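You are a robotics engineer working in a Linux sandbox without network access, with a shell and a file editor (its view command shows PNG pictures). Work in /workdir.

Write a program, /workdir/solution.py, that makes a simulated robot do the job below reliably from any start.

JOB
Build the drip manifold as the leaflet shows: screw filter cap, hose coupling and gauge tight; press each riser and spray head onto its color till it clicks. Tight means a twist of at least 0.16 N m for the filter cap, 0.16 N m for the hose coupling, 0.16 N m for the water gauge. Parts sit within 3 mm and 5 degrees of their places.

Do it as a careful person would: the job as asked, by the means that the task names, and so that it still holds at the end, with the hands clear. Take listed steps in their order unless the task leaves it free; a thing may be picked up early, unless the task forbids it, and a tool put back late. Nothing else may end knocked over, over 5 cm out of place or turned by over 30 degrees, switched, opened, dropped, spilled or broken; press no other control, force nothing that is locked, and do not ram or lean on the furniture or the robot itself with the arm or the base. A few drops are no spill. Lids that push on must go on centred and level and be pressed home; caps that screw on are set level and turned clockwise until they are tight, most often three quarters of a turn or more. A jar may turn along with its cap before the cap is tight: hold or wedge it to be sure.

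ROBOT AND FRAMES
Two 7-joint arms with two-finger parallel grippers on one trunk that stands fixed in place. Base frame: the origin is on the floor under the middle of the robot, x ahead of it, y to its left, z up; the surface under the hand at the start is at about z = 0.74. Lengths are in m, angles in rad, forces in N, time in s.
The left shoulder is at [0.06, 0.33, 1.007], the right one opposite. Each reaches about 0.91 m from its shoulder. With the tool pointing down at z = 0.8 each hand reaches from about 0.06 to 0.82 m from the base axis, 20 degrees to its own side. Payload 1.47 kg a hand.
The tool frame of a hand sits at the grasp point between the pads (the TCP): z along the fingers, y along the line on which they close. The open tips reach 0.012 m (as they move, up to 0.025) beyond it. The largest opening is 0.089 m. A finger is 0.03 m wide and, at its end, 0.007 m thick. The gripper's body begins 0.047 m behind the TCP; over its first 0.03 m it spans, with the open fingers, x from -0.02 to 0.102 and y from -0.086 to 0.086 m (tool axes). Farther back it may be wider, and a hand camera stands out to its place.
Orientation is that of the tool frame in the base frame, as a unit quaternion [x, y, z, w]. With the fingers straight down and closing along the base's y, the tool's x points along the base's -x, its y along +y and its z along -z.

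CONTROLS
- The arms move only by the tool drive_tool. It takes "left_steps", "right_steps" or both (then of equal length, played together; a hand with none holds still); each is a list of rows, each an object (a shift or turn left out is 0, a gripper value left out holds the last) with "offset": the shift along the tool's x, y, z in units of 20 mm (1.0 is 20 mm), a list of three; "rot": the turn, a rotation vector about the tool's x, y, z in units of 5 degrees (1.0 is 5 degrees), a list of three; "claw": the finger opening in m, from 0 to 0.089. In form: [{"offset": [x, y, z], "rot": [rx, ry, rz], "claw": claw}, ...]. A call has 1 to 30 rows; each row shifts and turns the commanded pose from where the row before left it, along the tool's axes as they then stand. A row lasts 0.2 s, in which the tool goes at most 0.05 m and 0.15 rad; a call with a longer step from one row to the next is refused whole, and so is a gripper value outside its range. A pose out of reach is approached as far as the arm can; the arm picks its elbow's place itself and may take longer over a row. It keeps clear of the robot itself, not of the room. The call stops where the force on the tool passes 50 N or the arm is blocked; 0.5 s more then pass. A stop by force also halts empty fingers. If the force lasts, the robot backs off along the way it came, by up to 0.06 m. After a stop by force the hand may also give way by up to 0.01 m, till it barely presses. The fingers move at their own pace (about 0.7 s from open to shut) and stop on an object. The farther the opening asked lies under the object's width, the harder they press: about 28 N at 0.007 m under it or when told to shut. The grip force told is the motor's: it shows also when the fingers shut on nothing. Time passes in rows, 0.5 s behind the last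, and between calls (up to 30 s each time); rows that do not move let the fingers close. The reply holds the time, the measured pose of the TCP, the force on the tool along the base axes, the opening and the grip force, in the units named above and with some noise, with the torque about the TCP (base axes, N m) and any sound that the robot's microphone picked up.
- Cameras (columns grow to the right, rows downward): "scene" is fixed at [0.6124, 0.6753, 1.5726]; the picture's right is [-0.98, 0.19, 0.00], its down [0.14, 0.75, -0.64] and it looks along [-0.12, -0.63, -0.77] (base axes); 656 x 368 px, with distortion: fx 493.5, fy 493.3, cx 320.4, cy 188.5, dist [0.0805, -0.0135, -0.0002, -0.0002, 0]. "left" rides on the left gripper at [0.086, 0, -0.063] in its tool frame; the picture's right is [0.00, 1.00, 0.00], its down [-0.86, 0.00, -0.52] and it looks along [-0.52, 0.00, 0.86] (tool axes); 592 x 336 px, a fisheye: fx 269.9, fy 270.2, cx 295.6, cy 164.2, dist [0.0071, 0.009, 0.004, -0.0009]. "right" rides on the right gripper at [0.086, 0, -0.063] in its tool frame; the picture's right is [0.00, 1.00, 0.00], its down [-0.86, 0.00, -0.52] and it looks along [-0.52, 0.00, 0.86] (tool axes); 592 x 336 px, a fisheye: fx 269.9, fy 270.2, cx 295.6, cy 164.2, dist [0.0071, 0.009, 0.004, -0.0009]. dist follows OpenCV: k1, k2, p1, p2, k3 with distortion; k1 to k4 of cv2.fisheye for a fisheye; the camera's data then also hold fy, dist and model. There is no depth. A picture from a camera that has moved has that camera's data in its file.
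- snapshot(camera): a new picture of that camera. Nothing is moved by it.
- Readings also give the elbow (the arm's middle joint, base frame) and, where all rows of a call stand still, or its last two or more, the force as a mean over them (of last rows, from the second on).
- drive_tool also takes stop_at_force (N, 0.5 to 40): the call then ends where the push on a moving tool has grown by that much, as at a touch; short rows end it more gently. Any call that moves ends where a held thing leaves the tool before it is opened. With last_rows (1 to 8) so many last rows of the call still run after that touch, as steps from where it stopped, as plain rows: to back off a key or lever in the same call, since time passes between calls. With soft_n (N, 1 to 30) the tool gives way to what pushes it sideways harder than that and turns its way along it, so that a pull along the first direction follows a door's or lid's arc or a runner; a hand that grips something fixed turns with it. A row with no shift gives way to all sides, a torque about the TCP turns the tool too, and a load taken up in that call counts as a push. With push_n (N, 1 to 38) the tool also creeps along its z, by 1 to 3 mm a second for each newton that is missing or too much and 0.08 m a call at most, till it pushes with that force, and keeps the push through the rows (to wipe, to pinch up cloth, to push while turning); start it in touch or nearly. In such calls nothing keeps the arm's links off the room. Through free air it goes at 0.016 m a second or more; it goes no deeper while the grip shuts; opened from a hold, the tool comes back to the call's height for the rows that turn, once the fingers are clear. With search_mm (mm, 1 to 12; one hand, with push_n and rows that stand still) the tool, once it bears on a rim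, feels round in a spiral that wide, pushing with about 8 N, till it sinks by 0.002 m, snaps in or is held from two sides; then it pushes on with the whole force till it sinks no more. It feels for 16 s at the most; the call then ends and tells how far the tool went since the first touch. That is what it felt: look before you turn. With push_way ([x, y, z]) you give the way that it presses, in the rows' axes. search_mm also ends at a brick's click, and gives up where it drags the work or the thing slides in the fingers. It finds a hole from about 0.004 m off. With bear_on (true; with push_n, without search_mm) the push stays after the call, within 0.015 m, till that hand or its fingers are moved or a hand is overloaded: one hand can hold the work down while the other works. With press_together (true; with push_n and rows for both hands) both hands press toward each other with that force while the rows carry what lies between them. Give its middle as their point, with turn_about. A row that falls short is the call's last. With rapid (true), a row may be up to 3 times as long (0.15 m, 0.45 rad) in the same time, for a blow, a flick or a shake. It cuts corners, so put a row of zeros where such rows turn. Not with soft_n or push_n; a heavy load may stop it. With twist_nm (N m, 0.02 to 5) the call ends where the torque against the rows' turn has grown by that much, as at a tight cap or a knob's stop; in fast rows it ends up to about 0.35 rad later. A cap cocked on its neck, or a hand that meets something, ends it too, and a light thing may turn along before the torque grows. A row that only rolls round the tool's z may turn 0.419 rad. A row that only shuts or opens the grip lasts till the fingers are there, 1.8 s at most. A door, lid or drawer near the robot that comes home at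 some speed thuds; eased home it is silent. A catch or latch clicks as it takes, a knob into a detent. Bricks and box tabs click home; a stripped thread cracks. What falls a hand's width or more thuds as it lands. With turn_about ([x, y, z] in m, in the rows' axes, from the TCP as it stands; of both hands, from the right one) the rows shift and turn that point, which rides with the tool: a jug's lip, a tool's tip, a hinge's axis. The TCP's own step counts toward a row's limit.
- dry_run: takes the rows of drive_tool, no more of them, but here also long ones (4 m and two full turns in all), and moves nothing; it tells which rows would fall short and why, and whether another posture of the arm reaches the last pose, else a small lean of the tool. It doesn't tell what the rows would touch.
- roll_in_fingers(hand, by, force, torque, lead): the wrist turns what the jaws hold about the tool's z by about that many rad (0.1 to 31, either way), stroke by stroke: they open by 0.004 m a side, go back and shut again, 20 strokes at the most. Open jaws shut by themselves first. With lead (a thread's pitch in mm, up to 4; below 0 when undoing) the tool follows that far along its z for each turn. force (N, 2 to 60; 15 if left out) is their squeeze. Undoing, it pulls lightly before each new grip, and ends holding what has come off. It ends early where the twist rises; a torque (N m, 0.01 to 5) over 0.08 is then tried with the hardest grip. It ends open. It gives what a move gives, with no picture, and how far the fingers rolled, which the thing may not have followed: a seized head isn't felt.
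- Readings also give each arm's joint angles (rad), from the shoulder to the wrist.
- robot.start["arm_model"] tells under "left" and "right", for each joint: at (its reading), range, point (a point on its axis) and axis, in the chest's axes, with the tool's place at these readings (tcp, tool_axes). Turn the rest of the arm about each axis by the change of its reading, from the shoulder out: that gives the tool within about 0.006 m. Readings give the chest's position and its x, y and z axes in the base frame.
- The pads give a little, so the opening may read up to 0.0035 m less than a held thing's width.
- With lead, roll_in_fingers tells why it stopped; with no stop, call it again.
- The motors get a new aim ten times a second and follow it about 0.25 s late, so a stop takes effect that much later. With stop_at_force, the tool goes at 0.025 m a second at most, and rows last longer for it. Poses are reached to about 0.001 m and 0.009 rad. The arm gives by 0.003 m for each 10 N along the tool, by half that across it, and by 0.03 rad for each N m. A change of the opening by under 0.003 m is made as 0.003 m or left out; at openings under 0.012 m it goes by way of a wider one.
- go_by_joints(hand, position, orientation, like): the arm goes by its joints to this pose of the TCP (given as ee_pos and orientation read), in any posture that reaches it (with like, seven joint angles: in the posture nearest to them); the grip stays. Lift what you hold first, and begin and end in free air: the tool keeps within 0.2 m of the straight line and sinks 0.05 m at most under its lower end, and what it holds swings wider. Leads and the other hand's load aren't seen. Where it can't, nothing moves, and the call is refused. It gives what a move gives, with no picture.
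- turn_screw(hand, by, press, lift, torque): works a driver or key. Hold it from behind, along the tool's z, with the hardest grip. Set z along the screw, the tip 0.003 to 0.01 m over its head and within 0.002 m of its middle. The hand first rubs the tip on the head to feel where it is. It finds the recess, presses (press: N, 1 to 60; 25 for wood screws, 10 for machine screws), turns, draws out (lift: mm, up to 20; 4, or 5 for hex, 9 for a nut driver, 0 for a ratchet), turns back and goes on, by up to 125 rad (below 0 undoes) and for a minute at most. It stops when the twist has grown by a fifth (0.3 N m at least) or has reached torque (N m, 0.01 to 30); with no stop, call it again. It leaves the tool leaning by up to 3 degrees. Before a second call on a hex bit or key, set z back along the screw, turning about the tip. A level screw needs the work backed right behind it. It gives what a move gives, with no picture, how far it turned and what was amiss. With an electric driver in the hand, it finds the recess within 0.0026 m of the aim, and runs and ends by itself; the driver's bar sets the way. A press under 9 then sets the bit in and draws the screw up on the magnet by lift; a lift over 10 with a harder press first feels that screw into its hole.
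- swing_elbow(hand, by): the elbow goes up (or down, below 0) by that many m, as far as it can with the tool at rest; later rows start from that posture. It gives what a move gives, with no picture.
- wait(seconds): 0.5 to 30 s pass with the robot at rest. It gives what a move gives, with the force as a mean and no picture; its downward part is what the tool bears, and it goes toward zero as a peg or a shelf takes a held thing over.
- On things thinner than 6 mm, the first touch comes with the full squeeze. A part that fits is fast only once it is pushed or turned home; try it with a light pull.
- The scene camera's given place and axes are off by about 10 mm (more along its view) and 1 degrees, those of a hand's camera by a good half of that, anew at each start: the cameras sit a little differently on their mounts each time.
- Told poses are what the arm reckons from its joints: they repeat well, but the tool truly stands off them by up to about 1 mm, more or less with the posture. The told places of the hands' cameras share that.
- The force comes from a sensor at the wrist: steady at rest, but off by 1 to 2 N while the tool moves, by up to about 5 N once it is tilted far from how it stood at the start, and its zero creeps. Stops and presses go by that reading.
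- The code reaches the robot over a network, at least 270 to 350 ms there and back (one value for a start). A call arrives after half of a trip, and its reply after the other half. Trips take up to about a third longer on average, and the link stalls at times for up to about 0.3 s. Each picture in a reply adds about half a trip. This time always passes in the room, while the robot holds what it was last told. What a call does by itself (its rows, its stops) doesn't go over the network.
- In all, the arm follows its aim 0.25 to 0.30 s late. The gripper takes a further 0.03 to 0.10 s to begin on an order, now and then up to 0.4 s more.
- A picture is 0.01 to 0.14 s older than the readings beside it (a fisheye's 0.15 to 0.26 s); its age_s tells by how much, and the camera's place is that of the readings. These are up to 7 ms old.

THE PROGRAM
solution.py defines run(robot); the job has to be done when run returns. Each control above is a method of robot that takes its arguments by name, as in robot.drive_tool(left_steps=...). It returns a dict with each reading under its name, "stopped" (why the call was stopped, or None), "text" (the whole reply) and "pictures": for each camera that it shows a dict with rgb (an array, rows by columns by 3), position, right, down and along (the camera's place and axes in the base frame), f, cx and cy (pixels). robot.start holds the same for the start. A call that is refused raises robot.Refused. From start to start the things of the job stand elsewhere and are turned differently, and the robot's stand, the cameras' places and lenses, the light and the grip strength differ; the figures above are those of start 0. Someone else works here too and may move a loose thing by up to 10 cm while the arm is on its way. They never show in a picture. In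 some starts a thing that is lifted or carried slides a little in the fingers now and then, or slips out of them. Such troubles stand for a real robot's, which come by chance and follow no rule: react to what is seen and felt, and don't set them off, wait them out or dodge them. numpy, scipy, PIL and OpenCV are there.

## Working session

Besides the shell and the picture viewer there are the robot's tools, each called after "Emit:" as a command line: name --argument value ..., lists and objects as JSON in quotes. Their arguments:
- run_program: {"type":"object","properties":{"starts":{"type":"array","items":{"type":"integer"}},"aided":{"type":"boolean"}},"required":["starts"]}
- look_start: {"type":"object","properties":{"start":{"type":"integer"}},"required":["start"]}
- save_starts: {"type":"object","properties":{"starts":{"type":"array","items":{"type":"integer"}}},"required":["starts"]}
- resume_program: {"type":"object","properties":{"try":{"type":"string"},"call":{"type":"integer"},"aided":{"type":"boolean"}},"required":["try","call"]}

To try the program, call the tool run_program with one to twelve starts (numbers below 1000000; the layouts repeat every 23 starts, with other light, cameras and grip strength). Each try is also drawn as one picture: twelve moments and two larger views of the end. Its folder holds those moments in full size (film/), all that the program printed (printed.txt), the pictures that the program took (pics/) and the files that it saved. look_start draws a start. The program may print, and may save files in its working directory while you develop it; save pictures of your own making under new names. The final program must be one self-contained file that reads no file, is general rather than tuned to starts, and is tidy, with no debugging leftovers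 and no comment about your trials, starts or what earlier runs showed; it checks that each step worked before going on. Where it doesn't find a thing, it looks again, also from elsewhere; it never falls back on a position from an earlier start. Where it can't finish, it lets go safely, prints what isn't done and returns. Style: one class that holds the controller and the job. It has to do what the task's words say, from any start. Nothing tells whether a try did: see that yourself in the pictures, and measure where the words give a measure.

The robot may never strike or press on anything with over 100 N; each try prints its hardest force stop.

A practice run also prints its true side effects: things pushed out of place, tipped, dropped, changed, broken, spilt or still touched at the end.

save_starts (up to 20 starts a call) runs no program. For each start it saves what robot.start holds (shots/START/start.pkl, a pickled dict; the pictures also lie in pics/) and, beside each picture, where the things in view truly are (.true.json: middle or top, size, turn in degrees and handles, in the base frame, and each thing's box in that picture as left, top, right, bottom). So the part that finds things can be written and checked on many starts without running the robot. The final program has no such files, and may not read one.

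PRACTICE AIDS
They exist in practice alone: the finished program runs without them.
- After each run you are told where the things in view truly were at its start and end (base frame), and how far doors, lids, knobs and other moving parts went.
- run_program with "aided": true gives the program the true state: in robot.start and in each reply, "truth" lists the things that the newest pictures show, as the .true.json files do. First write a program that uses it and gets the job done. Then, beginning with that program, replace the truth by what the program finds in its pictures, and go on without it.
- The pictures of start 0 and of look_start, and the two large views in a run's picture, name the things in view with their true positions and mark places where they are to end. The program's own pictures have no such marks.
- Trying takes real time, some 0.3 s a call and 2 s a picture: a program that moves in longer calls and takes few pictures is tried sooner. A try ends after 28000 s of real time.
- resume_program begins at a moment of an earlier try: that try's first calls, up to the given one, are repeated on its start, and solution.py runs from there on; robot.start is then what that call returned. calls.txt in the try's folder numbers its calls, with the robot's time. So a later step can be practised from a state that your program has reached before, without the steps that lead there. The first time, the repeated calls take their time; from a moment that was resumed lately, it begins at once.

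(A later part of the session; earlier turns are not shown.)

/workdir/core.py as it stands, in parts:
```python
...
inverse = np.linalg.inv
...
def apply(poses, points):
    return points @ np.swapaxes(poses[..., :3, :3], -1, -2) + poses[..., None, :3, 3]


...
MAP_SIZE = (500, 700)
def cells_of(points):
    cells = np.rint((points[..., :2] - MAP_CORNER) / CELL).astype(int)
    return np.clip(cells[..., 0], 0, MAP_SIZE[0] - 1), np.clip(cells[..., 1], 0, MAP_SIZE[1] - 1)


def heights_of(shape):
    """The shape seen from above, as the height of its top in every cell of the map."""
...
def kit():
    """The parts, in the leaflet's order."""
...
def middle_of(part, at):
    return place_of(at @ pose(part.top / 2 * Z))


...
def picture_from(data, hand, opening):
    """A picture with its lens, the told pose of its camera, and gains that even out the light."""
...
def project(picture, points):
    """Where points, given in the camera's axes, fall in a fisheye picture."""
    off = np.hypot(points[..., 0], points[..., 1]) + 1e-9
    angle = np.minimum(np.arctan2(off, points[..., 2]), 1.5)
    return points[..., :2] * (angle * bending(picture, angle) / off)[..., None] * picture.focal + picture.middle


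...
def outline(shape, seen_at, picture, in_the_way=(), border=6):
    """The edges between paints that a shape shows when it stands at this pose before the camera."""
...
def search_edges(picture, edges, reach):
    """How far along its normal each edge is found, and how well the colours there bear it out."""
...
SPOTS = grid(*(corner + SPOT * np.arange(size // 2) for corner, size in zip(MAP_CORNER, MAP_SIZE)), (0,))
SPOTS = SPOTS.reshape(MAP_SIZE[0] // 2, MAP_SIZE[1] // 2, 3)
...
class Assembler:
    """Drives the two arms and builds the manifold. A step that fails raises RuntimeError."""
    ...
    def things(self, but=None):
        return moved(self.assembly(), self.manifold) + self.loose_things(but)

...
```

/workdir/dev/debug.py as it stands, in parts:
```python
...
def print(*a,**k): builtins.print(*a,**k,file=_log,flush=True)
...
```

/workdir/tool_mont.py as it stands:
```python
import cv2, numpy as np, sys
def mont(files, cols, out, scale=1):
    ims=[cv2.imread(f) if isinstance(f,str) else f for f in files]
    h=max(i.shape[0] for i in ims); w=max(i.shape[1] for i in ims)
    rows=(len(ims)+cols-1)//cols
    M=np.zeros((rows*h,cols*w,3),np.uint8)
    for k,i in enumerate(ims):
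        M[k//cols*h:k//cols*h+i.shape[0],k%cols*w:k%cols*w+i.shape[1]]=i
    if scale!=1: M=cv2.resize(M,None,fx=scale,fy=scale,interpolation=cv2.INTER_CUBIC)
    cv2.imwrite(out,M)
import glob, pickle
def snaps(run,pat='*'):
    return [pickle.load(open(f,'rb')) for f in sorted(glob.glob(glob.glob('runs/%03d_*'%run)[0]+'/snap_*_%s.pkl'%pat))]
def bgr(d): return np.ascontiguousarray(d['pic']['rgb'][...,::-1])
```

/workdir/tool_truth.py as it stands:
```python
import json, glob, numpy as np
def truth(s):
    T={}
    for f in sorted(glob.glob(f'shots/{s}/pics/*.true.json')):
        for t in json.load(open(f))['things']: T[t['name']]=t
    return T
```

```bash
cd /workdir && cat src/f_job.py; cat dev/debug.py; cat dev/off.py; cat lg
```

```text
    # ------------------------------------------------------------ picking a part up

    def plans(self, part, maps, places):
        """For each hand: the holds, the ways to pick the part at the places, and the cost of setting it on."""
        holds, cost = holds_for(part, places[0])
        plans = []
        for hand in HANDS:
            picks = self.grasps(hand, maps, part, places, holds, 65)
            picks.cost += cost
            sets = self.grasps(hand, maps, part, self.over_port(part, part.seat)[None], holds, part.rim - part.seat + 25)
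            plans.append(Record(hand=hand, holds=holds, picks=picks, sets=sets.cost))
        return plans

    def choose_pick(self, part):
        """The best way to pick the part; one that cannot go on to its port counts as a long detour."""
        for clutter in (True, False):
            maps = self.relief(part, clutter)
            cost, k, plan = min(((cost, k, plan) for plan in self.plans(part, maps, part.at[None])
                                 for k, cost in enumerate(plan.picks.cost[0] + np.minimum(plan.sets[0], 7))),
                                key=lambda entry: entry[0])
            if np.isfinite(cost):
                return Record(hand=plan.hand, hold=plan.holds[k], tool=plan.picks.tools[0, k],
                              joints=plan.picks.joints[0, k], clutter=clutter, direct=plan.sets[0, k] < 7)
        raise RuntimeError(f'there is no room to grasp the {part.name}')

    def sight(self, part, hand):
        """Look at the part from close by; the picture, if the part lay as expected."""
        picture, expected, others = self.snapshot(hand), part.at, self.things(part)
        score, at = confirm(part, expected, picture, others)
        if score < FOUND:
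            read_paints(picture, moved(self.assembly(), self.manifold) + self.fixtures)
            part.state = 'lost'
            if self.spot(part, [picture]):
                self.review([picture])
            raise RuntimeError(f'the {part.name} is not where it was')
        part.at = at
        if length(middle_of(part, at) - middle_of(part, expected)) < 7 and at[:3, 2] @ expected[:3, 2] > 0.96:
            return picture

    def pick(self, part):
        way = self.choose_pick(part)
        hand, grasp = way.hand, inverse(part.at) @ way.tool
        self.make_way_for(hand)
        self.travel(hand, self.relief(clutter=way.clutter), raised(way.tool, 65), way.joints)
        self.grip(hand, part.width + 11)
        for height in (24, 0):
            picture = self.sight(part, hand)
            if picture is None:
                return self.lift(hand, 0 if height else 40)
            if self.move(hand, raised(part.at @ grasp, height), picture.tool, step=10, stop_at_force=5):
                self.lift(hand, 50)
                raise RuntimeError(f'the fingers met something beside the {part.name}')
        self.grip(hand, 0)
        if not -3 < self.opening(hand) - part.width < 3.5:
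            self.grip(hand, part.width + 11)
            self.lift(hand, 50)
            raise RuntimeError(f'the fingers missed the {part.name}')
        tool = self.snapshot(hand).tool
        self.held = Record(part=part, hand=hand, hold=inverse(tool) @ part.at, down=-tool[2, :3], direct=way.direct)
        part.state = 'held'
        self.lift(hand, 55)

    def check_hold(self, picture):
        """Follow the part if it has slid in the fingers, whichever way was down since it was picked."""
        held = self.held
        downs = np.array([held.down, -picture.tool[2, :3]]) * (1, 0, 1)
        steady, hold = refit_hold(held.part, held.hold, picture)
        score, slid = max((refit_hold(held.part, pose(by * down) @ held.hold, picture, 3 * downs)
                           for by in (0, 5, 10) for down in downs), key=lambda entry: entry[0])
        held.hold = slid if score > max(steady + 0.08, 0.35) else pose(place_of(hold - held.hold) * Y) @ held.hold

    def put_down(self):
        """Lay the held part on a free place of the table from where it can be taken to its port."""
        held, part = self.held, self.held.part
        maps = self.relief()
        rest = min(part.rests, key=lambda rest: abs(rest[2, 2] - part.at[2, 2]) + (rest[2, 3] > 5) * (rest[2, 2] > 0.9))
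        spots = free_places(self.table, maps, 0.5 * part.top + 32, self.on_bench(part.port, -130, 0))
        yaws = np.arange(0, 360, 30 if abs(rest[2, 2]) < 0.9 else 360)
        places = (pose(spots)[:, None] @ about(Z, yaws) @ rest).reshape(-1, 4, 4)
        puts = self.grasps(held.hand, maps, part, raised(places, 2), held.hold[None], 60)
        onward = np.min([(plan.picks.cost + plan.sets).min(1) for plan in self.plans(part, maps, places)], 0)
        cost = puts.cost[:, 0] + np.minimum(onward, 30)
        if not np.isfinite(cost.min()):
            raise RuntimeError(f'there is no room to put the {part.name} down')
        k = cost.argmin()
        self.travel(held.hand, maps, raised(puts.tools[k, 0], 60), puts.joints[k, 0])
        self.move(held.hand, raised(puts.tools[k, 0], 10))
        self.move(held.hand, raised(puts.tools[k, 0], -8), step=3, stop_at_force=3)
        self.release('loose', places[k], 60)

    def release(self, state, at, rise):
        held, self.held = self.held, None
        held.part.state, held.part.at = state, at
        self.grip(held.hand, held.part.width + 11)
        self.lift(held.hand, rise)

    # ------------------------------------------------------------ setting a part on its port

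    def foot(self):
        return place_of(self.tool(self.held.hand) @ self.held.hold)

    def set_on(self, part):
        held, hand = self.held, self.held.hand
        maps, rise = self.relief(), part.rim - part.seat + 25
        way = self.grasps(hand, maps, part, self.over_port(part, part.seat)[None], held.hold[None], rise)
        if not held.direct or not np.isfinite(way.cost[0, 0]):
            return self.put_down()
        self.travel(hand, maps, raised(way.tools[0, 0], rise), way.joints[0, 0])
        for offset in np.vstack([0 * X, 1.7 * about(Z, np.array([0, 180, 60, 240, 120, 300]))[:, :3, 0]]):
            for height in (5, 3.5) if not offset.any() else (4,):
                picture = self.snapshot(hand)
                self.check_hold(picture)
                if not self.check_manifold(picture):
                    return
                place = place_of(self.over_port(part, part.rim + height)) + offset
                goal = stood_on(picture.tool @ held.hold, place) @ inverse(held.hold)
                if gap(goal, picture.tool)[1] > 8:
                    return
                touched = self.move(hand, goal, picture.tool, step=8, stop_at_force=4)
                if touched:
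                    break
            if not touched and self.sink(part):
                return self.release('set', self.over_port(part, self.foot()[2]), 45)
            self.lift(hand, max(part.rim + 8 - self.foot()[2], 8))
        self.lift(hand, 20)
        held.direct = False
        raise RuntimeError(f'the {part.name} does not go onto its port')

    def sink(self, part):
        """Push the held part into its seat; tell whether it went in."""
        hand = self.held.hand
        bias, self.clicked = self.state[hand + '_wrist_force'][2], False
        self.push_down(hand, 5, bias)
        if part.pitch:
            return self.foot()[2] < part.seat + 2
        for force, least in ((10, -2), (16, 1.5)):
            if part.seat + 1 < self.foot()[2] < part.rim - least:
                self.push_down(hand, force, bias)
        return self.foot()[2] < (part.rim + part.seat) / 2

    def inspect(self, part, hand):
        """Make sure from above that the part stands on its port."""
        picture = self.snapshot(hand)
        if not self.check_manifold(picture):
            raise RuntimeError('the manifold has moved')
        score, at = settle(part, part.at, [picture], self.things(part), (4, 2, 2), 2.0)
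        if score < 0.3 or length(place_of(at) - place_of(part.at)) > 6:
            part.state = 'lost'
            raise RuntimeError(f'the {part.name} is not on its port')
        return picture

    # ------------------------------------------------------------ making a part fast

    def press(self, part):
        """Press the part home with the shut fingertips."""
        maps, tip = self.relief(part), fingertip(0)
        angles = grid(np.arange(0, 360, 15), (0, -16, 16, -28, 28))
        tools = about(Z, angles[:, 0]) @ POINTING_DOWN @ about(X, angles[:, 1])
        corners = tip * Z - 6 * np.sign(tools[:, 2, 1].round(3))[:, None] * Y
        tools = tools @ pose(-corners)
        options = []
        for hand in HANDS:
            joints, cost = self.choices(hand, maps, pose(place_of(self.over_port(part, part.home + part.top))) @ tools, 0, 45)
            cost += np.abs(angles[:, 1]) / 16 + (gap(self.tool(hand), part.at)[0] > 200)
            options.append((cost.min(), hand, cost.argmin(), joints[cost.argmin()]))
        cost, hand, k, joints = min(options, key=lambda option: option[0])
        if not np.isfinite(cost):
            raise RuntimeError(f'there is no room to press the {part.name}')

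        def over_top(height):
            return pose(place_of(self.over_port(part, height + part.top))) @ tools[k]

        self.make_way_for(hand)
        self.travel(hand, self.relief(), over_top(part.home + 45), joints)
        self.grip(hand, 40)
        picture = self.inspect(part, hand)
        self.grip(hand, 0)
        bias = self.state[hand + '_wrist_force'][2]
        self.move(hand, over_top(part.at[2, 3] + 3), picture.tool, step=10, stop_at_force=4)
        for force in (10, 18, 24, 30, 38, 38):
            self.push_down(hand, force, bias)
            foot = place_of(self.tool(hand) @ pose(corners[k]))[2] - part.top
            if self.clicked and foot < part.home + 1.5:
                part.state = 'done'
                break
        self.lift(hand, 40)
        if part.state != 'done':
            raise RuntimeError(f'the {part.name} has not clicked')

    def choose_stroke(self, part):
        """The hand, hold, first pose and angle of the longest easy clockwise stroke round the part."""
        maps, options = self.relief(part), []
        spins = about(Z, -np.arange(0, 720, 10))
        for hand in HANDS:
            for slant in (0, -15, 15, -30, 30):
                hold = turning_hold(part, slant)
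                tools = self.over_port(part, part.home) @ spins @ inverse(hold)
                joints, cost = self.choices(hand, maps, tools[:36], part.width + 9, part.seat - part.home + 25)
                joints, fine = np.tile(joints, (2, 1)), np.tile((cost < 5) & (np.abs(joints[:, 6]) < 2.7), 2)
                links = fine[:-1] & fine[1:] & (np.abs(np.diff(joints[:, 6])) < 0.6)
                runs = [np.append(links[first:first + 30], False).argmin() for first in range(36)]
                first = np.argmax(runs)
                options.append((runs[first] - abs(slant) / 8, runs[first], Record(
                    hand=hand, hold=hold, spin=spins[first], joints=joints[first], angle=np.radians(10 * runs[first]))))
        _, run, stroke = max(options, key=lambda option: option[0] + 100 * (option[1] >= 4))
        if run < 4:
            raise RuntimeError(f'there is no room to turn the {part.name}')
        return stroke

    def turn(self, stroke, angle, step, **options):
        """Turn the hand clockwise round the part's axis; tell how far it went and if it was stopped."""
        count, before = int(np.ceil(abs(angle) / step)), self.tool(stroke.hand)
        move = stroke.hold @ pose(turn=-angle / count * Z) @ inverse(stroke.hold)
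        stopped = self.drive(stroke.hand, rows_along(np.array([np.eye(4), move])) * count, **options)
        went = -turn_of(self.tool(stroke.hand) @ inverse(before))[2]
        return (went + 0.3) % (2 * np.pi) - 0.3 if stopped else angle, stopped

    def screw(self, part):
        """Turn the part down stroke by stroke, and in small steps once it resists, till it is tight."""
        stroke = self.choose_stroke(part)
        hand, opening = stroke.hand, part.width + 9
        step = 0.3 if stroke.hold[2, 2] < -0.999 else 0.14

        def first_pose(foot):
            return self.over_port(part, foot) @ stroke.spin @ inverse(stroke.hold)

        self.make_way_for(hand)
        self.travel(hand, self.relief(), first_pose(part.seat + 25), stroke.joints)
        self.grip(hand, opening)
        picture = self.inspect(part, hand)
        if self.move(hand, first_pose(part.at[2, 3]), picture.tool, step=10, stop_at_force=5):
            self.lift(hand, 30)
            raise RuntimeError(f'the fingers met something beside the {part.name}')
        turned, resisting, twist = 0.0, False, 0.0
        while twist < TIGHT - 0.03 and turned < 7 * 2 * np.pi:
            idle, went = self.twist(hand), 0.0
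            self.grip(hand, 0)
            if not -3 < self.opening(hand) - part.width < 3.5:
                break
            lead = part.pitch * stroke.angle / (2 * np.pi)
            self.lift(hand, -lead)
            if not resisting:
                went, resisting = self.turn(stroke, stroke.angle, step, twist_nm=0.08)
            while resisting and went < stroke.angle and self.twist(hand) - idle < TIGHT:
                went += self.turn(stroke, 0.06, 0.06)[0]
                resisting = self.twist(hand) - idle > 0.04 or went < 0.3
            twist = self.twist(hand)
            self.grip(hand, opening)
            twist -= self.twist(hand)
            turned += went
            part.at = self.over_port(part, max(part.seat - part.pitch * turned / (2 * np.pi), part.home))
            if twist < TIGHT - 0.03:
                self.turn(stroke, -went, step)
                self.move(hand, first_pose(part.at[2, 3]))
        self.grip(hand, opening)
        self.lift(hand, 45)
        if twist < TIGHT - 0.03:
            raise RuntimeError(f'the {part.name} does not get tight')
        part.state = 'done'

    # ------------------------------------------------------------ the job

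    def advance(self, part):
        """Do the next step for the part."""
        if part.state == 'lost':
            self.look_for(part)
        elif part.state == 'loose':
            self.pick(part)
        elif part.state == 'held':
            self.set_on(part)
        elif part.pitch:
            self.screw(part)
        elif part.seat > part.home:
            self.press(part)
        else:
            self.inspect(part, min(HANDS, key=lambda hand: gap(self.tool(hand), part.at)[0]))
            part.state = 'done'

    def fit(self, part):
        for _ in range(20):
            try:
                self.advance(part)
            except (RuntimeError, self.robot.Refused) as setback:
                print(f'Setback: {setback}.')
            if part.state == 'done':
                return
        raise RuntimeError(f'the {part.name} could not be fitted')

    def build(self):
        try:
            self.survey()
            for part in self.parts:
                self.fit(part)
        except (RuntimeError, self.robot.Refused) as trouble:
            print(f'Giving up: {trouble}.')
        for hand in HANDS:
            self.park(hand)
        left = [part.name for part in self.parts if part.state != 'done']
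        print('Not done: ' + ', '.join(left) + '.' if left else 'The manifold is built.')


def run(robot):
    Assembler(robot).build()


# ======== development only
import builtins, time, pickle, traceback
_log=open('log.txt','w')
def print(*a,**k): builtins.print(*a,**k,file=_log,flush=True)
np.set_printoptions(linewidth=220,suppress=True,precision=2)
_R=Record(n=0,A=None,T={},part=None)
def _c(t): return (1000*(np.array(t['centre'])-TABLE)).round(1)
def _d(a,b):
    m=inverse(a)@b; return np.r_[place_of(m),np.degrees(turn_of(m))]
def _wrap(name,fmt):
    f=globals()[name]
    def g(*a,**k):
        r=f(*a,**k); print('     ',name,*fmt(a,r)); return r
    globals()[name]=g
_wrap('search',lambda a,r:(a[0].name,'%.2f'%r[0],None if r[1] is None else (middle_of(a[0],r[1]),r[1][:3,2])))
_wrap('confirm',lambda a,r:('%.2f'%r[0],middle_of(a[0],r[1]),'moved',middle_of(a[0],r[1])-middle_of(a[0],a[1]),'axis',r[1][:3,2],round(a[1][:3,2]@r[1][:3,2],3)))
_wrap('refit_manifold',lambda a,r:('%.2f'%r[0],_d(a[1],r[1])[[0,1,2,5]],'at',r[1][:2,3],'%.2f'%np.degrees(turn_of(r[1])[2])))
_wrap('calibrate',lambda a,r:('%.2f'%r[2],place_of(r[0]),*(_d(np.eye(4),m) for m in r[1].values())))
_rh=refit_hold
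def refit_hold(*a): r=_rh(*a); _R.H.append(r); return r
class Proxy:
    def __init__(s,r): s.r=r; s.start=r.start; s.Refused=r.Refused
    def __getattr__(s,name):
        def f(**k):
            _R.n+=1; r=getattr(s.r,name)(**k)
            if name=='dry_run' and 'fall short' in r['text']: print(_R.n,'dry_run',r['text'][:400].replace('\n',' '))
            elif name=='snapshot':
                T={t['name']:t for t in r.get('truth',())}; _R.T.update(T); _R.now=T; m=T.get('drip manifold'); t=_R.part and T.get(_R.part.name)
                print(_R.n,'snapshot',k['camera'],*(['TRUE man',_c(m)[:2],m['yaw']] if m else []),*(['TRUE part',_c(t),t['yaw'],t['tilt']] if t else []))
            elif name!='dry_run':
                h=k.get('hand') or [x for x in HANDS if x+'_steps' in k][0]
                extra=[l for l in r['text'].split('\n') if l and not l.startswith(('left','right','chest','time','stops so far'))]
                print(_R.n,h[0],len(k.get(h+'_steps',())),{a:(round(b,2) if isinstance(b,float) else b) for a,b in k.items() if 'steps' not in a and a not in('push_way','soft_n')} or '','t',r['time'],(1000*(r[h+'_ee_pos']-TABLE)).round(1),'F',np.array(r[h+'_wrist_force']),'T',np.array(r[h+'_torque']),'w %.1f'%(1000*r[h+'_width']),'q',np.array(r[h+'_joint angles']) if len(k.get(h+'_steps',()))>8 else r[h+'_joint angles'][6],extra or '')
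            return r
        return f
class Debug(Assembler):
    def advance(s,part):
        _R.part=part
        print('==',part.name,part.state,'call',_R.n,'t',s.state['time'],'cpu %.0f'%time.process_time())
        pickle.dump({k:v for k,v in vars(s).items() if k not in('robot','state','table','clutter','survey','fit')},open('state_%03d.pkl'%_R.n,'wb'))
        return Assembler.advance(s,part)
    def survey(s):
        Assembler.survey(s); pickle.dump((np.packbits(s.table),np.packbits(s.clutter>0)),open('maps.pkl','wb'))
    def snapshot(s,hand):
        p=Assembler.snapshot(s,hand)
        pickle.dump(dict(opening=s.opening(hand),camera=p.camera,manifold=s.manifold,held=s.held and (s.held.part.name,s.held.hold),parts={q.name:(q.state,q.at) for q in s.parts}),open('snap_%03d.pkl'%_R.n,'wb'))
        return p
    def check_hold(s,p):
        h=s.held; part=h.part; old=h.hold; _R.H=[]; Assembler.check_hold(s,p); t=_R.now.get(part.name); sc,l=max(_R.H[1:],key=lambda e:e[0])
        print('      hold %.2f/%.2f'%(_R.H[0][0],sc),middle_of(part,l)-middle_of(part,old),'%.1f'%np.degrees(turn_of(l@inverse(old)))[1],'SLID' if abs(h.hold[0,3]-old[0,3])>1e-6 else '',*(['true-old',apply(inverse(p.tool),_c(t)[None])[0]-middle_of(part,old),'tilt %.0f'%np.degrees(np.arccos(min(1,(p.tool@old)[2,2]))),t['tilt']] if t else []))
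    def choose_pick(s,part):
        w=Assembler.choose_pick(s,part); print('   pick',w.hand,'slant',round(np.degrees(np.arctan2(w.hold[0,2],-w.hold[2,2]))),'direct',w.direct,'clutter',w.clutter,'z',w.tool[:3,2],w.joints); return w
    def choose_stroke(s,part):
        w=Assembler.choose_stroke(s,part); print('   stroke',w.hand,'slant',round(np.degrees(np.arctan2(w.hold[0,2],-w.hold[2,2]))),'angle %.2f'%w.angle,w.joints); return w
    def push_down(s,hand,force,bias):
        Assembler.push_down(s,hand,force,bias)
        if s.held: p=s.held.part; print('      foot',place_of(inverse(s.over_port(p,p.rim))@pose(s.foot())),'tilt %.1f'%np.degrees(np.arccos(min(1,(s.tool(hand)@s.held.hold)[2,2]))))
def run(robot):
    _R.A=A=Debug(Proxy(robot))
    try:
        if RESUME:
            vars(A).update(pickle.load(open(RESUME+'/state_%03d.pkl'%CALL,'rb'))); t,c=pickle.load(open(RESUME+'/maps.pkl','rb')); _R.n=CALL
            for old,new in zip(A.parts,kit()): vars(old).update({k:v for k,v in vars(new).items() if k not in('state','at')})
            A.table=np.unpackbits(t)[:SPOTS[...,0].size].reshape(SPOTS.shape[:2])>0; A.clutter=np.int16(55)*np.unpackbits(c).reshape(MAP_SIZE); A.survey=lambda:pickle.dump((t,c),open('maps.pkl','wb'))
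            A.fit=lambda part:part.state=='done' or Assembler.fit(A,part)
        A.build()
    except Exception: print(traceback.format_exc())
    print('END t',A.state['time'],'cpu %.0f'%time.process_time())
    builtins.print(''.join(l for l in open('log.txt') if l.startswith(('Setback','Giving','Not done','The mani','END','Trying','Traceback')))[-900:])
import glob,json,pickle,time
for f in ('a_geometry','b_shapes','b2_parts','c_vision','d_finding'): exec(open(f'src/{f}.py').read())
from tool_mont import mont
np.set_printoptions(linewidth=200,suppress=True,precision=2)
RUNS=sorted(glob.glob('runs/01[45]_*'))
def load(run):
    meta=json.load(open(run+'/meta.json')); files=[f for f in sorted(glob.glob(run+'/pics/*.png')) if '/000_' not in f]; P=[]; T={}
    for f,m in zip(files,meta):
        d=json.load(open(f[:-3]+'json')); d['rgb']=cv2.imread(f)[...,::-1]; d['position']=np.array(d['position'])
        p=picture_from(d,m['hand'],m['opening']); p.tag=m['tag']; P.append(p)
        for t in m['truth']: T[t['name']]=t
    return P,T
def starts(run):
    P=[]
    for h in HANDS:
        d=json.load(open(f'{run}/pics/000_{h}.json')); d['rgb']=cv2.imread(f'{run}/pics/000_{h}.png')[...,::-1]; P.append(picture_from(d,h,88.7))
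    return P
def tpose(t): return pose((*(1000*np.array(t['centre'][:2])),0))@about(Z,t['yaw'])
def draw(picture,shape,at,k=4,roi=None,in_the_way=(),size=None):
    e=outline(shape,inverse(picture.camera)@at,picture,in_the_way)
    im=np.clip(picture.rgb*picture.gains*175,0,255).astype(np.uint8)[...,::-1]
    if not len(e.points): return np.zeros((50,50,3),np.uint8)
    lo=e.pixels.min(0)-8; hi=e.pixels.max(0)+8
    if roi is not None: c=project(picture,apply(inverse(picture.camera)@at,np.array([roi[0]],float)))[0]; lo=c-roi[1]; hi=c+roi[1]
    if size: c=(lo+hi)/2; r=(hi-lo).max()/2; lo=c-r; hi=c+r; k=size/(2*r)
    out=cv2.warpAffine(np.ascontiguousarray(im),np.array([[k,0,-k*lo[0]],[0,k,-k*lo[1]]]),tuple(int(round(v)) for v in (hi-lo)*k),flags=cv2.INTER_CUBIC)
    miss,w=search_edges(picture,e,2)
    for u,ww in zip(e.pixels,w): cv2.circle(out,tuple(int(round(v*8)) for v in (u-lo)*k),9,(255,255,255) if ww>.4 else (255,0,255),-1,cv2.LINE_AA,3)
    return out
def cal(run):
    P,T=load(run); base,cams=pickle.load(open('/tmp/cal_%s.pkl'%run.split('start')[1],'rb'))
    for p,c in zip(P,cams): p.camera=c
    return P,T,base
def rect(p,frame,xr,yr,k=4):
    xs=np.arange(xr[0],xr[1],1/k); ys=np.arange(yr[1],yr[0],-1/k)
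    pts=np.stack([*np.meshgrid(xs,ys),np.zeros((len(ys),len(xs)))],-1)
    px=project(p,apply(inverse(p.camera)@frame,pts.reshape(-1,3)).reshape(pts.shape))
    im=np.clip(cv2.remap(p.rgb,px.astype(np.float32),None,cv2.INTER_CUBIC)*p.gains*175,0,255).astype(np.uint8)[...,::-1].copy()
    for x in range(int(np.ceil(xr[0]/10))*10,int(xr[1]),10):
        for y in range(int(np.ceil(yr[0]/10))*10,int(yr[1]),10):
            cv2.circle(im,(int((x-xr[0])*k),int((yr[1]-y)*k)),2 if x%50==0 and y%50==0 else 1,(255,255,0),-1)
        if x%50==0: cv2.putText(im,str(x),(int((x-xr[0])*k),12),0,.4,(255,0,0))
    return im
def rundir(n): return glob.glob('runs/%03d_*'%n)[0]
def snap(n,call):
    run=rundir(n); S=sorted(glob.glob(run+'/snap_*.pkl')); F=[f for f in sorted(glob.glob(run+'/pics/*.png'),key=lambda f:int(f.split('/')[-1].split('_')[0])) if '/000_' not in f and 'scene' not in f]
    k=S.index(run+'/snap_%03d.pkl'%call); m=pickle.load(open(S[k],'rb')); f=F[k]
    d=json.load(open(f[:-3]+'json')); d['rgb']=cv2.imread(f)[...,::-1]; d['position']=np.array(d['position'])
    p=picture_from(d,f.split('_')[-1][:-4],m['opening']); p.camera=m['camera']; p.meta=m; p.file=f
    return p
def bgr(p): return np.ascontiguousarray(p.rgb[...,::-1])
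KIT={p.name:p for p in kit()}
#!/bin/bash
# lg RUN [from-call to-call] : compact log
f=$(ls -d /workdir/runs/$1*|head -1)/log.txt
awk -v a=${2:-0} -v b=${3:-99999} '{ if ($1 ~ /^[0-9]+$/) n=$1+0; else if ($1=="==") {for(i=1;i<=NF;i++) if($i=="call") n=$(i+1)+0.5}; if (n>=a && n<=b) print }' $f | sed -E 's/ T \[[^]]*\]//; s/ q -?[0-9.]+ ?$//; s/ +/ /g; s/\[ /[/g; s/ \]/]/g; s/ snapshot (left|right)//; s/stop_at_force/saf/' | cut -c1-${W:-190}
```

```bash
cd /workdir && for s in 0 1 2 3; do echo "--- $s"; grep -E "^==|pick |stroke |Setback|SLID" runs/021_start$s/log.txt | uniq | awk '!/no room/ || !seen++' | sed -E 's/ +/ /g' | cut -c1-150 | grep -v "^== .* loose" | head -70; done
```

```text
--- 0
 pick left slant 10 direct True clutter True z [ 0.12 -0.12 -0.98] [ 0.47 0.48 0.01 1.74 0.07 0.76 -0.36]
== filter screen held call 58 t 95.8 cpu 11
== filter screen set call 68 t 110.4 cpu 11
 pick left slant 10 direct True clutter True z [ 0.17 0.05 -0.98] [ 0.47 0.93 -0.49 1.16 0.38 0.98 0.26]
== filter cap held call 79 t 124.3 cpu 12
== filter cap set call 88 t 136.7 cpu 12
 stroke left slant 15 angle 2.09 [ 0.48 1.03 -0.04 0.78 -0.21 1.21 1.14]
 pick left slant 85 direct True clutter True z [ 0.26 -0.19 -0.95] [ 0.44 0.56 -0.37 1.8 0.63 0.61 2.17]
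== hose coupling held call 180 t 335.6 cpu 13
 hold 0.63/0.73 [-2.07 0.18 1.73] -0.1 SLID true-old [-0.31 -0.06 1.47] tilt 0 1
== hose coupling set call 190 t 354.2 cpu 14
 stroke left slant 15 angle 1.22 [ 0.37 1.08 -0.03 0.74 -0.14 1.11 0.67]
 pick left slant 10 direct True clutter True z [ 0.14 0.1 -0.98] [ 0.33 0.24 0.25 2.13 -0.33 0.74 1.41]
== water gauge held call 332 t 602.8 cpu 15
== water gauge set call 341 t 615.0 cpu 15
 stroke left slant 0 angle 5.24 [ 0.59 1.13 -0.35 0.61 0.32 1.44 2.58]
 pick right slant 90 direct True clutter True z [ 0.1 -0.04 -0.99] [ 0.63 0.32 -0.01 2.07 -0.13 0.71 -2.07]
== red riser held call 390 t 724.6 cpu 16
== red riser set call 401 t 746.4 cpu 16
 pick right slant 0 direct True clutter True z [ 0. -0. -1.] [ 0.12 0.05 0.1 2.25 -0.01 0.83 1.27]
== yellow riser held call 420 t 776.6 cpu 17
== yellow riser set call 429 t 788.4 cpu 17
 pick right slant 0 direct True clutter True z [ 0. -0. -1.] [ 1.17 -0.14 -0.57 2.4 -0.1 0.86 1.17]
== green riser held call 449 t 817.8 cpu 18
== green riser set call 458 t 829.5 cpu 18
 pick right slant 0 direct True clutter True z [ 0. 0. -1.] [ 0.76 -0.07 -0.42 2.29 -0.03 0.91 -0.18]
== blue riser held call 478 t 856.9 cpu 19
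== blue riser set call 487 t 868.0 cpu 19
 pick left slant -85 direct True clutter True z [-0.07 -0.05 -1. ] [ 0.58 0.24 0.28 2.17 0.03 0.76 -1.75]
== red spray head held call 509 t 902.7 cpu 20
== red spray head set call 520 t 924.1 cpu 20
Setback: there is no room to grasp the yellow spray head.
--- 1
 pick right slant -10 direct True clutter True z [-0.01 0.17 -0.98] [ 0.92 0.98 -0.37 0.91 0.47 1.2 2.09]
== filter screen held call 57 t 92.8 cpu 11
== filter screen set call 67 t 108.5 cpu 11
 pick left slant 10 direct True clutter True z [ 0.16 -0.07 -0.98] [ 0.13 1.13 0.01 0.72 0.04 1.13 -0.28]
== filter cap held call 81 t 136.4 cpu 11
== filter cap set call 90 t 150.0 cpu 12
 stroke left slant 0 angle 5.24 [ 0.62 1.05 -0.36 0.74 0.31 1.39 2.65]
 pick left slant -60 direct True clutter True z [ 0.21 -0.66 -0.72] [ 0.79 0.52 -0.18 1.91 1.51 0.49 -1.92]
== hose coupling held call 138 t 257.8 cpu 13
== hose coupling set call 148 t 276.5 cpu 13
 stroke left slant 0 angle 5.24 [ 0.61 0.87 -0.37 1.1 0.3 1.22 2.53]
 pick right slant 0 direct True clutter True z [-0. 0. -1.] [ 0.75 0.58 -0. 1.59 0. 0.98 -2.14]
== water gauge held call 201 t 393.8 cpu 14
== water gauge set call 210 t 407.5 cpu 14
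 stroke right slant 0 angle 5.24 [ 0.19 0.86 0.36 1.1 -0.29 1.23 -2.61]
Setback: there is no room to grasp the red riser.
--- 2
 pick left slant 0 direct True clutter True z [ 0. -0. -1.] [-0.3 0.42 0. 1.78 0. 0.94 -1.58]
Setback: the filter screen is not where it was.
 pick left slant 0 direct True clutter True z [-0. -0. -1.] [-0.17 0.15 -0.18 2.17 0.04 0.83 -2.22]
== filter screen held call 64 t 99.8 cpu 11
== filter screen set call 74 t 114.6 cpu 11
 pick left slant 10 direct True clutter True z [-0.05 -0.17 -0.98] [ 0.18 0.8 -0.49 1.33 0.54 1.21 -2.27]
== filter cap held call 85 t 129.7 cpu 12
== filter cap set call 94 t 143.0 cpu 12
 stroke left slant 0 angle 5.24 [ 0.62 0.34 -0.42 1.92 0.17 0.92 2.64]
 pick left slant 65 direct True clutter True z [ 0.24 -0.58 -0.78] [-0.09 -0.03 -0.08 2.59 1.1 0.76 0.89]
== hose coupling held call 145 t 261.2 cpu 13
== hose coupling set call 155 t 280.1 cpu 13
 stroke left slant 0 angle 5.24 [ 0.52 0.34 -0.44 1.95 0.18 0.88 2.69]
 pick left slant 0 direct True clutter True z [ 0. -0. -1.] [-0.04 0.02 -0.08 2.39 0. 0.73 -1.15]
Setback: the water gauge slipped from the fingers.
== water gauge lost call 204 t 389.4 cpu 14
 pick left slant 0 direct True clutter True z [-0. -0. -1.] [ 0.29 0.02 -0.41 2.39 0.01 0.73 -2.31]
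== water gauge held call 217 t 406.7 cpu 15
== water gauge set call 226 t 419.7 cpu 15
 stroke left slant 0 angle 5.24 [ 0.6 0.37 -0.25 1.86 0.12 0.92 2.65]
 pick right slant 90 direct True clutter True z [ 0.1 -0.01 -0.99] [ 0.91 0.46 -0.02 1.84 -0.11 0.78 -2.11]
== red riser held call 278 t 536.4 cpu 16
== red riser set call 289 t 558.8 cpu 16
 pick right slant 0 direct True clutter True z [ 0. -0. -1.] [ 0.38 0.43 0. 1.74 -0. 0.98 0.65]
== yellow riser held call 310 t 592.7 cpu 17
== yellow riser set call 319 t 606.0 cpu 17
 pick right slant 0 direct True clutter True z [ 0. 0. -1.] [ 0.51 -0.04 0.01 2.32 0. 0.87 0.28]
== green riser held call 339 t 634.6 cpu 18
== green riser set call 348 t 646.5 cpu 18
 pick right slant 0 direct True clutter True z [ 0. 0. -1.] [ 0.62 0.24 -0.21 1.93 0.06 0.98 -0.15]
== blue riser held call 367 t 673.3 cpu 19
== blue riser set call 376 t 684.8 cpu 19
 pick right slant -90 direct True clutter True z [ 0. 0. -1.] [ 0.4 0.45 0.35 1.88 -0.2 0.85 -1.39]
== red spray head held call 395 t 713.6 cpu 20
== red spray head set call 405 t 731.2 cpu 20
 pick right slant -80 direct True clutter True z [ 0.16 -0.06 -0.98] [ 0.54 0.32 0.28 2.07 -0.38 0.72 1.42]
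== yellow spray head held call 425 t 765.3 cpu 21
== yellow spray head set call 436 t 785.5 cpu 21
 pick left slant -90 direct True clutter True z [ 0. 0. -1.] [ 1. 0.59 0. 1.63 0. 0.93 -1.18]
== green spray head held call 459 t 830.3 cpu 22
== green spray head set call 469 t 847.3 cpu 22
 pick right slant -90 direct True clutter True z [ 0. 0. -1.] [ 0.71 0.65 0.39 1.57 -0.28 0.97 -2.41]
== blue spray head held call 492 t 891.7 cpu 23
== blue spray head set call 503 t 915.6 cpu 24
--- 3
 pick left slant 0 direct True clutter True z [-0. -0. -1.] [ 0.22 0.26 0. 2.01 -0. 0.87 -2.35]
== filter screen held call 58 t 93.0 cpu 10
== filter screen set call 68 t 107.5 cpu 11
 pick left slant 0 direct True clutter True z [-0. -0. -1.] [ 0.54 0.69 -0.6 1.57 0.44 1.01 -1.82]
== filter cap held call 79 t 122.3 cpu 11
== filter cap set call 88 t 135.8 cpu 11
 stroke left slant 0 angle 5.24 [ 0.82 0.6 -0.42 1.53 0.27 1.06 2.59]
 pick left slant 75 direct True clutter True z [ 0.36 -0.33 -0.87] [ 0.62 0.02 -0.58 2.54 1.08 0.38 1.46]
== hose coupling held call 139 t 257.5 cpu 12
== hose coupling set call 149 t 277.6 cpu 13
 stroke left slant 0 angle 5.24 [ 1.04 0.64 -0.81 1.67 0.52 1.06 2.68]
 pick left slant 0 direct True clutter True z [ 0. -0. -1.] [ 0.47 -0.06 0. 2.48 0. 0.72 -0.9 ]
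== water gauge held call 197 t 388.2 cpu 14
== water gauge set call 206 t 402.3 cpu 14
 stroke left slant 0 angle 5.24 [ 0.9 0.75 -0.46 1.32 0.34 1.15 2.67]
 pick right slant 90 direct True clutter True z [ 0.08 -0.06 -0.99] [ 0.01 -0.13 0.02 2.64 -0.12 0.55 -2.34]
== red riser held call 256 t 514.6 cpu 15
== red riser set call 267 t 537.1 cpu 15
 pick right slant 0 direct True clutter True z [ 0. 0. -1.] [-0.21 0.62 0.36 1.48 -0.23 1.09 0.16]
== yellow riser held call 286 t 567.9 cpu 16
== yellow riser set call 295 t 580.5 cpu 16
 pick right slant 0 direct True clutter True z [ 0. 0. -1.] [ 0.12 0.06 -0.1 2.2 0.01 0.88 -0.27]
== green riser held call 315 t 610.5 cpu 17
== green riser set call 324 t 623.1 cpu 17
 pick right slant 0 direct True clutter True z [ 0. 0. -1.] [-0.04 0.38 0.11 1.73 -0.05 1.04 -0.71]
== blue riser held call 345 t 655.0 cpu 18
== blue riser set call 354 t 666.6 cpu 18
 pick right slant -85 direct True clutter True z [-0.01 0.09 -1. ] [ 0.41 0.47 0.47 1.9 -0.2 0.77 -0.69]
== red spray head held call 373 t 694.7 cpu 19
== red spray head set call 384 t 714.1 cpu 19
 pick left slant -90 direct True clutter True z [ 0. 0. -1.] [ 0.83 0.68 0. 1.47 -0. 0.99 -1.39]
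Setback: the yellow spray head is not where it was.
== yellow spray head lost call 403 t 753.6 cpu 20
Setback: there is no room to grasp the yellow spray head.
```

```bash
cd /workdir && cat > dev/state.py <<'EOF'
# offline Assembler from a saved state: A=load('021_start0',call=None)
import glob,json,pickle,time,os
exec(open('core.py').read())
from tool_mont import mont
from tool_truth import truth
np.set_printoptions(linewidth=200,suppress=True,precision=2)
def rundir(p): return sorted(glob.glob('runs/'+p+'*'),key=len)[0]
class Fake:
    def __init__(s,start): s.start=start; s.Refused=KeyError
def load(prefix,call=None):
    run=rundir(prefix); s=int(run.split('start')[1])%23
    A=Assembler(Fake(pickle.load(open(f'shots/{s}/start.pkl','rb'))))
    f=sorted(glob.glob(run+'/state_*.pkl'),key=lambda f:int(f.split('_')[-1][:-4]))[-1] if call is None else run+'/state_%03d.pkl'%call
    vars(A).update(pickle.load(open(f,'rb'))); t,c=pickle.load(open(run+'/maps.pkl','rb'))
    for old,new in zip(A.parts,kit()): vars(old).update({k:v for k,v in vars(new).items() if k not in('state','at')})
    A.table=np.unpackbits(t)[:SPOTS[...,0].size].reshape(SPOTS.shape[:2])>0; A.clutter=np.int16(55)*np.unpackbits(c).reshape(MAP_SIZE)
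    A.P={p.name:p for p in A.parts}
    return A
def topmap(A,centre=None,r=None,k=1):
    h=heights_of(A.things()); im=np.full(h.shape+(3,),60,np.uint8)
    im[np.kron(A.table,np.ones((2,2)))>0]=(150,180,200); im[A.clutter>0]=(200,120,200)
    c=cv2.applyColorMap(np.uint8(np.clip(h*2,0,255)),cv2.COLORMAP_JET); im[h>0]=c[h>0]
    if centre is not None:
        i,j=cells_of(np.array(centre,float)); r=int(r/2); im=im[max(i-r,0):i+r,max(j-r,0):j+r]
    return cv2.resize(np.ascontiguousarray(im[::-1,::-1]),None,fx=k,fy=k,interpolation=cv2.INTER_NEAREST)
def snap(prefix,call):
    run=rundir(prefix); S=sorted(glob.glob(run+'/snap_*.pkl'),key=lambda f:int(f.split('_')[-1][:-4])); F=[f for f in sorted(glob.glob(run+'/pics/*.png'),key=lambda f:int(f.split('/')[-1].split('_')[0])) if '/000_' not in f and 'scene' not in f]
    k=S.index(run+'/snap_%03d.pkl'%call); m=pickle.load(open(S[k],'rb')); f=F[k]
    d=json.load(open(f[:-3]+'json')); d['rgb']=cv2.imread(f)[...,::-1]; d['position']=np.array(d['position'])
    p=picture_from(d,f.split('_')[-1][:-4],m['opening']); p.camera=m['camera']; p.meta=m; p.file=f
    return p
def bgr(p): return np.ascontiguousarray(p.rgb[...,::-1])
def draw(picture,shape,at,k=4,roi=None,in_the_way=(),size=None):
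    e=outline(shape,inverse(picture.camera)@at,picture,in_the_way)
    im=np.clip(picture.rgb*picture.gains*175,0,255).astype(np.uint8)[...,::-1]
    if not len(e.points): return np.zeros((size or 50,size or 50,3),np.uint8)
    lo=e.pixels.min(0)-8; hi=e.pixels.max(0)+8
    if roi is not None: c=project(picture,apply(inverse(picture.camera)@at,np.array([roi[0]],float)))[0]; lo=c-roi[1]; hi=c+roi[1]
    if size: c=(lo+hi)/2; r=(hi-lo).max()/2; lo=c-r; hi=c+r; k=size/(2*r)
    out=cv2.warpAffine(np.ascontiguousarray(im),np.array([[k,0,-k*lo[0]],[0,k,-k*lo[1]]]),tuple(int(round(v)) for v in (hi-lo)*k),flags=cv2.INTER_CUBIC)
    miss,w=search_edges(picture,e,2)
    for u,ww in zip(e.pixels,w): cv2.circle(out,tuple(int(round(v*8)) for v in (u-lo)*k),9,(255,255,255) if ww>.4 else (255,0,255),-1,cv2.LINE_AA,3)
    return out
EOF
cat > dev/t1.py <<'EOF'
exec(open('dev/state.py').read())
ims=[]
for r,n in (('021_start0','yellow spray head'),('021_start1','red riser'),('021_start3','yellow spray head')):
    A=load(r); p=A.P[n]; print(r,middle_of(p,p.at),p.at[:3,2],p.state)
    ims.append(topmap(A,middle_of(p,p.at),150,3))
cv2.imwrite('v/a.png',np.hstack(ims))
EOF
./py dev/t1.py; ./lg 021_start3 394 430
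```

```text
021_start0 [590.5  136.55   8.3 ] [-0.35 -0.94  0.  ] loose
021_start1 [ 816.25 -350.      8.73] [ 0.87 -0.48 -0.1 ] loose
021_start3 [520.52 -66.16   8.3 ] [0.58 0.81 0.  ] loose
394 r 6 {'push_n': 29.8} t 735.8 [597.6 -82.3 152.8] F [-0.6 -0.7 29.6] w 0.0 q 0.752 ['heard: snap']
395 r 4 t 737.5 [591.7 -85.5 169.4] F [0.1 0. 0.] w 0.0
== yellow spray head loose call 395 t 737.5 cpu 19
 pick left slant -90 direct True clutter True z [0. 0. -1.] [0.83 0.68 0. 1.47 -0. 0.99 -1.39]
397 r 18 t 742.6 [291.4 -478.5 330.] F [0.2 0.1 -0.1] w 0.0 q [-0.1 -0.75 -0.31 2.34 -0.21 1.52 -1.89] 
399 l 24 t 748.8 [482.6 -136.8 93.] F [0.1 0.1 -0.4] w 51.1 q [0.87 0.68 -0.05 1.47 0.04 0.99 -1.41] 
400 l 1 t 750.3 [482.8 -136.5 93.3] F [0.1 0.1 -0.2] w 27.4
401 TRUE man [597. -43.] -90.0 TRUE part [487. -134. 8.] 54.0 90
 confirm 0.79 [487.13 -134.34 8.3] moved [0.9 -1.38 -0.] axis [0.58 0.81 0.] 0.999
402 l 6 {'saf': 5} t 753.6 [484.8 -138.9 51.7] F [0.1 0. -0.5] w 27.4
403 TRUE man [597. -43.] -90.0 TRUE part [521. -67. 8.] 145.0 90
 confirm 0.01 [481.64 -135.75 8.3] moved [-5.49 -1.41 0.] axis [-1. 0.05 0.] -0.539
 search yellow spray head 0.18 (array([526.69, -62.15, 8.3]), array([0.97, -0.23, 0.]))
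Setback: the yellow spray head is not where it was.
== yellow spray head lost call 403 t 753.6 cpu 20
405 l 28 t 761.4 [289.2 478.6 328.9] F [-0.1 -0.3 -0.5] w 27.4 q [0.1 -0.81 -0.43 2.33 -0.31 1.57 -1.78] 
407 r 12 t 765.2 [483.6 -147.6 230.5] F [-0.3 -0.2 -0.1] w 0.0 q [0.35 0. -0.02 2.03 0.19 1.16 -1.85] 
408 TRUE man [597. -43.] -90.0 TRUE part [521. -67. 8.] 145.0 90
 search yellow spray head 0.67 (array([520.52, -66.16, 8.3]), array([0.58, 0.81, 0.]))
== yellow spray head loose call 408 t 765.2 cpu 20
Setback: there is no room to grasp the yellow spray head.
== yellow spray head loose call 408 t 765.2 cpu 21
Setback: there is no room to grasp the yellow spray head.
== yellow spray head loose call 408 t 765.2 cpu 21
Setback: there is no room to grasp the yellow spray head.
== yellow spray head loose call 408 t 765.2 cpu 21
Setback: there is no room to grasp the yellow spray head.
== yellow spray head loose call 408 t 765.2 cpu 21
Setback: there is no room to grasp the yellow spray head.
== yellow spray head loose call 408 t 765.2 cpu 21
Setback: there is no room to grasp the yellow spray head.
== yellow spray head loose call 408 t 765.2 cpu 22
Setback: there is no room to grasp the yellow spray head.
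== yellow spray head loose call 408 t 765.2 cpu 22
Setback: there is no room to grasp the yellow spray head.
== yellow spray head loose call 408 t 765.2 cpu 22
Setback: there is no room to grasp the yellow spray head.
== yellow spray head loose call 408 t 765.2 cpu 22
Setback: there is no room to grasp the yellow spray head.
== yellow spray head loose call 408 t 765.2 cpu 22
Setback: there is no room to grasp the yellow spray head.
== yellow spray head loose call 408 t 765.2 cpu 22
Setback: there is no room to grasp the yellow spray head.
== yellow spray head loose call 408 t 765.2 cpu 23
Setback: there is no room to grasp the yellow spray head.
== yellow spray head loose call 408 t 765.2 cpu 23
Setback: there is no room to grasp the yellow spray head.
== yellow spray head loose call 408 t 765.2 cpu 23
Setback: there is no room to grasp the yellow spray head.
== yellow spray head loose call 408 t 765.2 cpu 23
Setback: there is no room to grasp the yellow spray head.
== yellow spray head loose call 408 t 765.2 cpu 23
Setback: there is no room to grasp the yellow spray head.
== yellow spray head loose call 408 t 765.2 cpu 24
Setback: there is no room to grasp the yellow spray head.
Giving up: the yellow spray head could not be fitted.
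410 r 13 t 773.0 [289.1 -478.3 329.7] F [0.4 0.1 -0.1] w 0.0 q [-0.12 -0.75 -0.3 2.34 -0.2 1.53 -1.9] 
Not done: yellow spray head, green spray head, blue spray head.
END t 773.0 cpu 24
```

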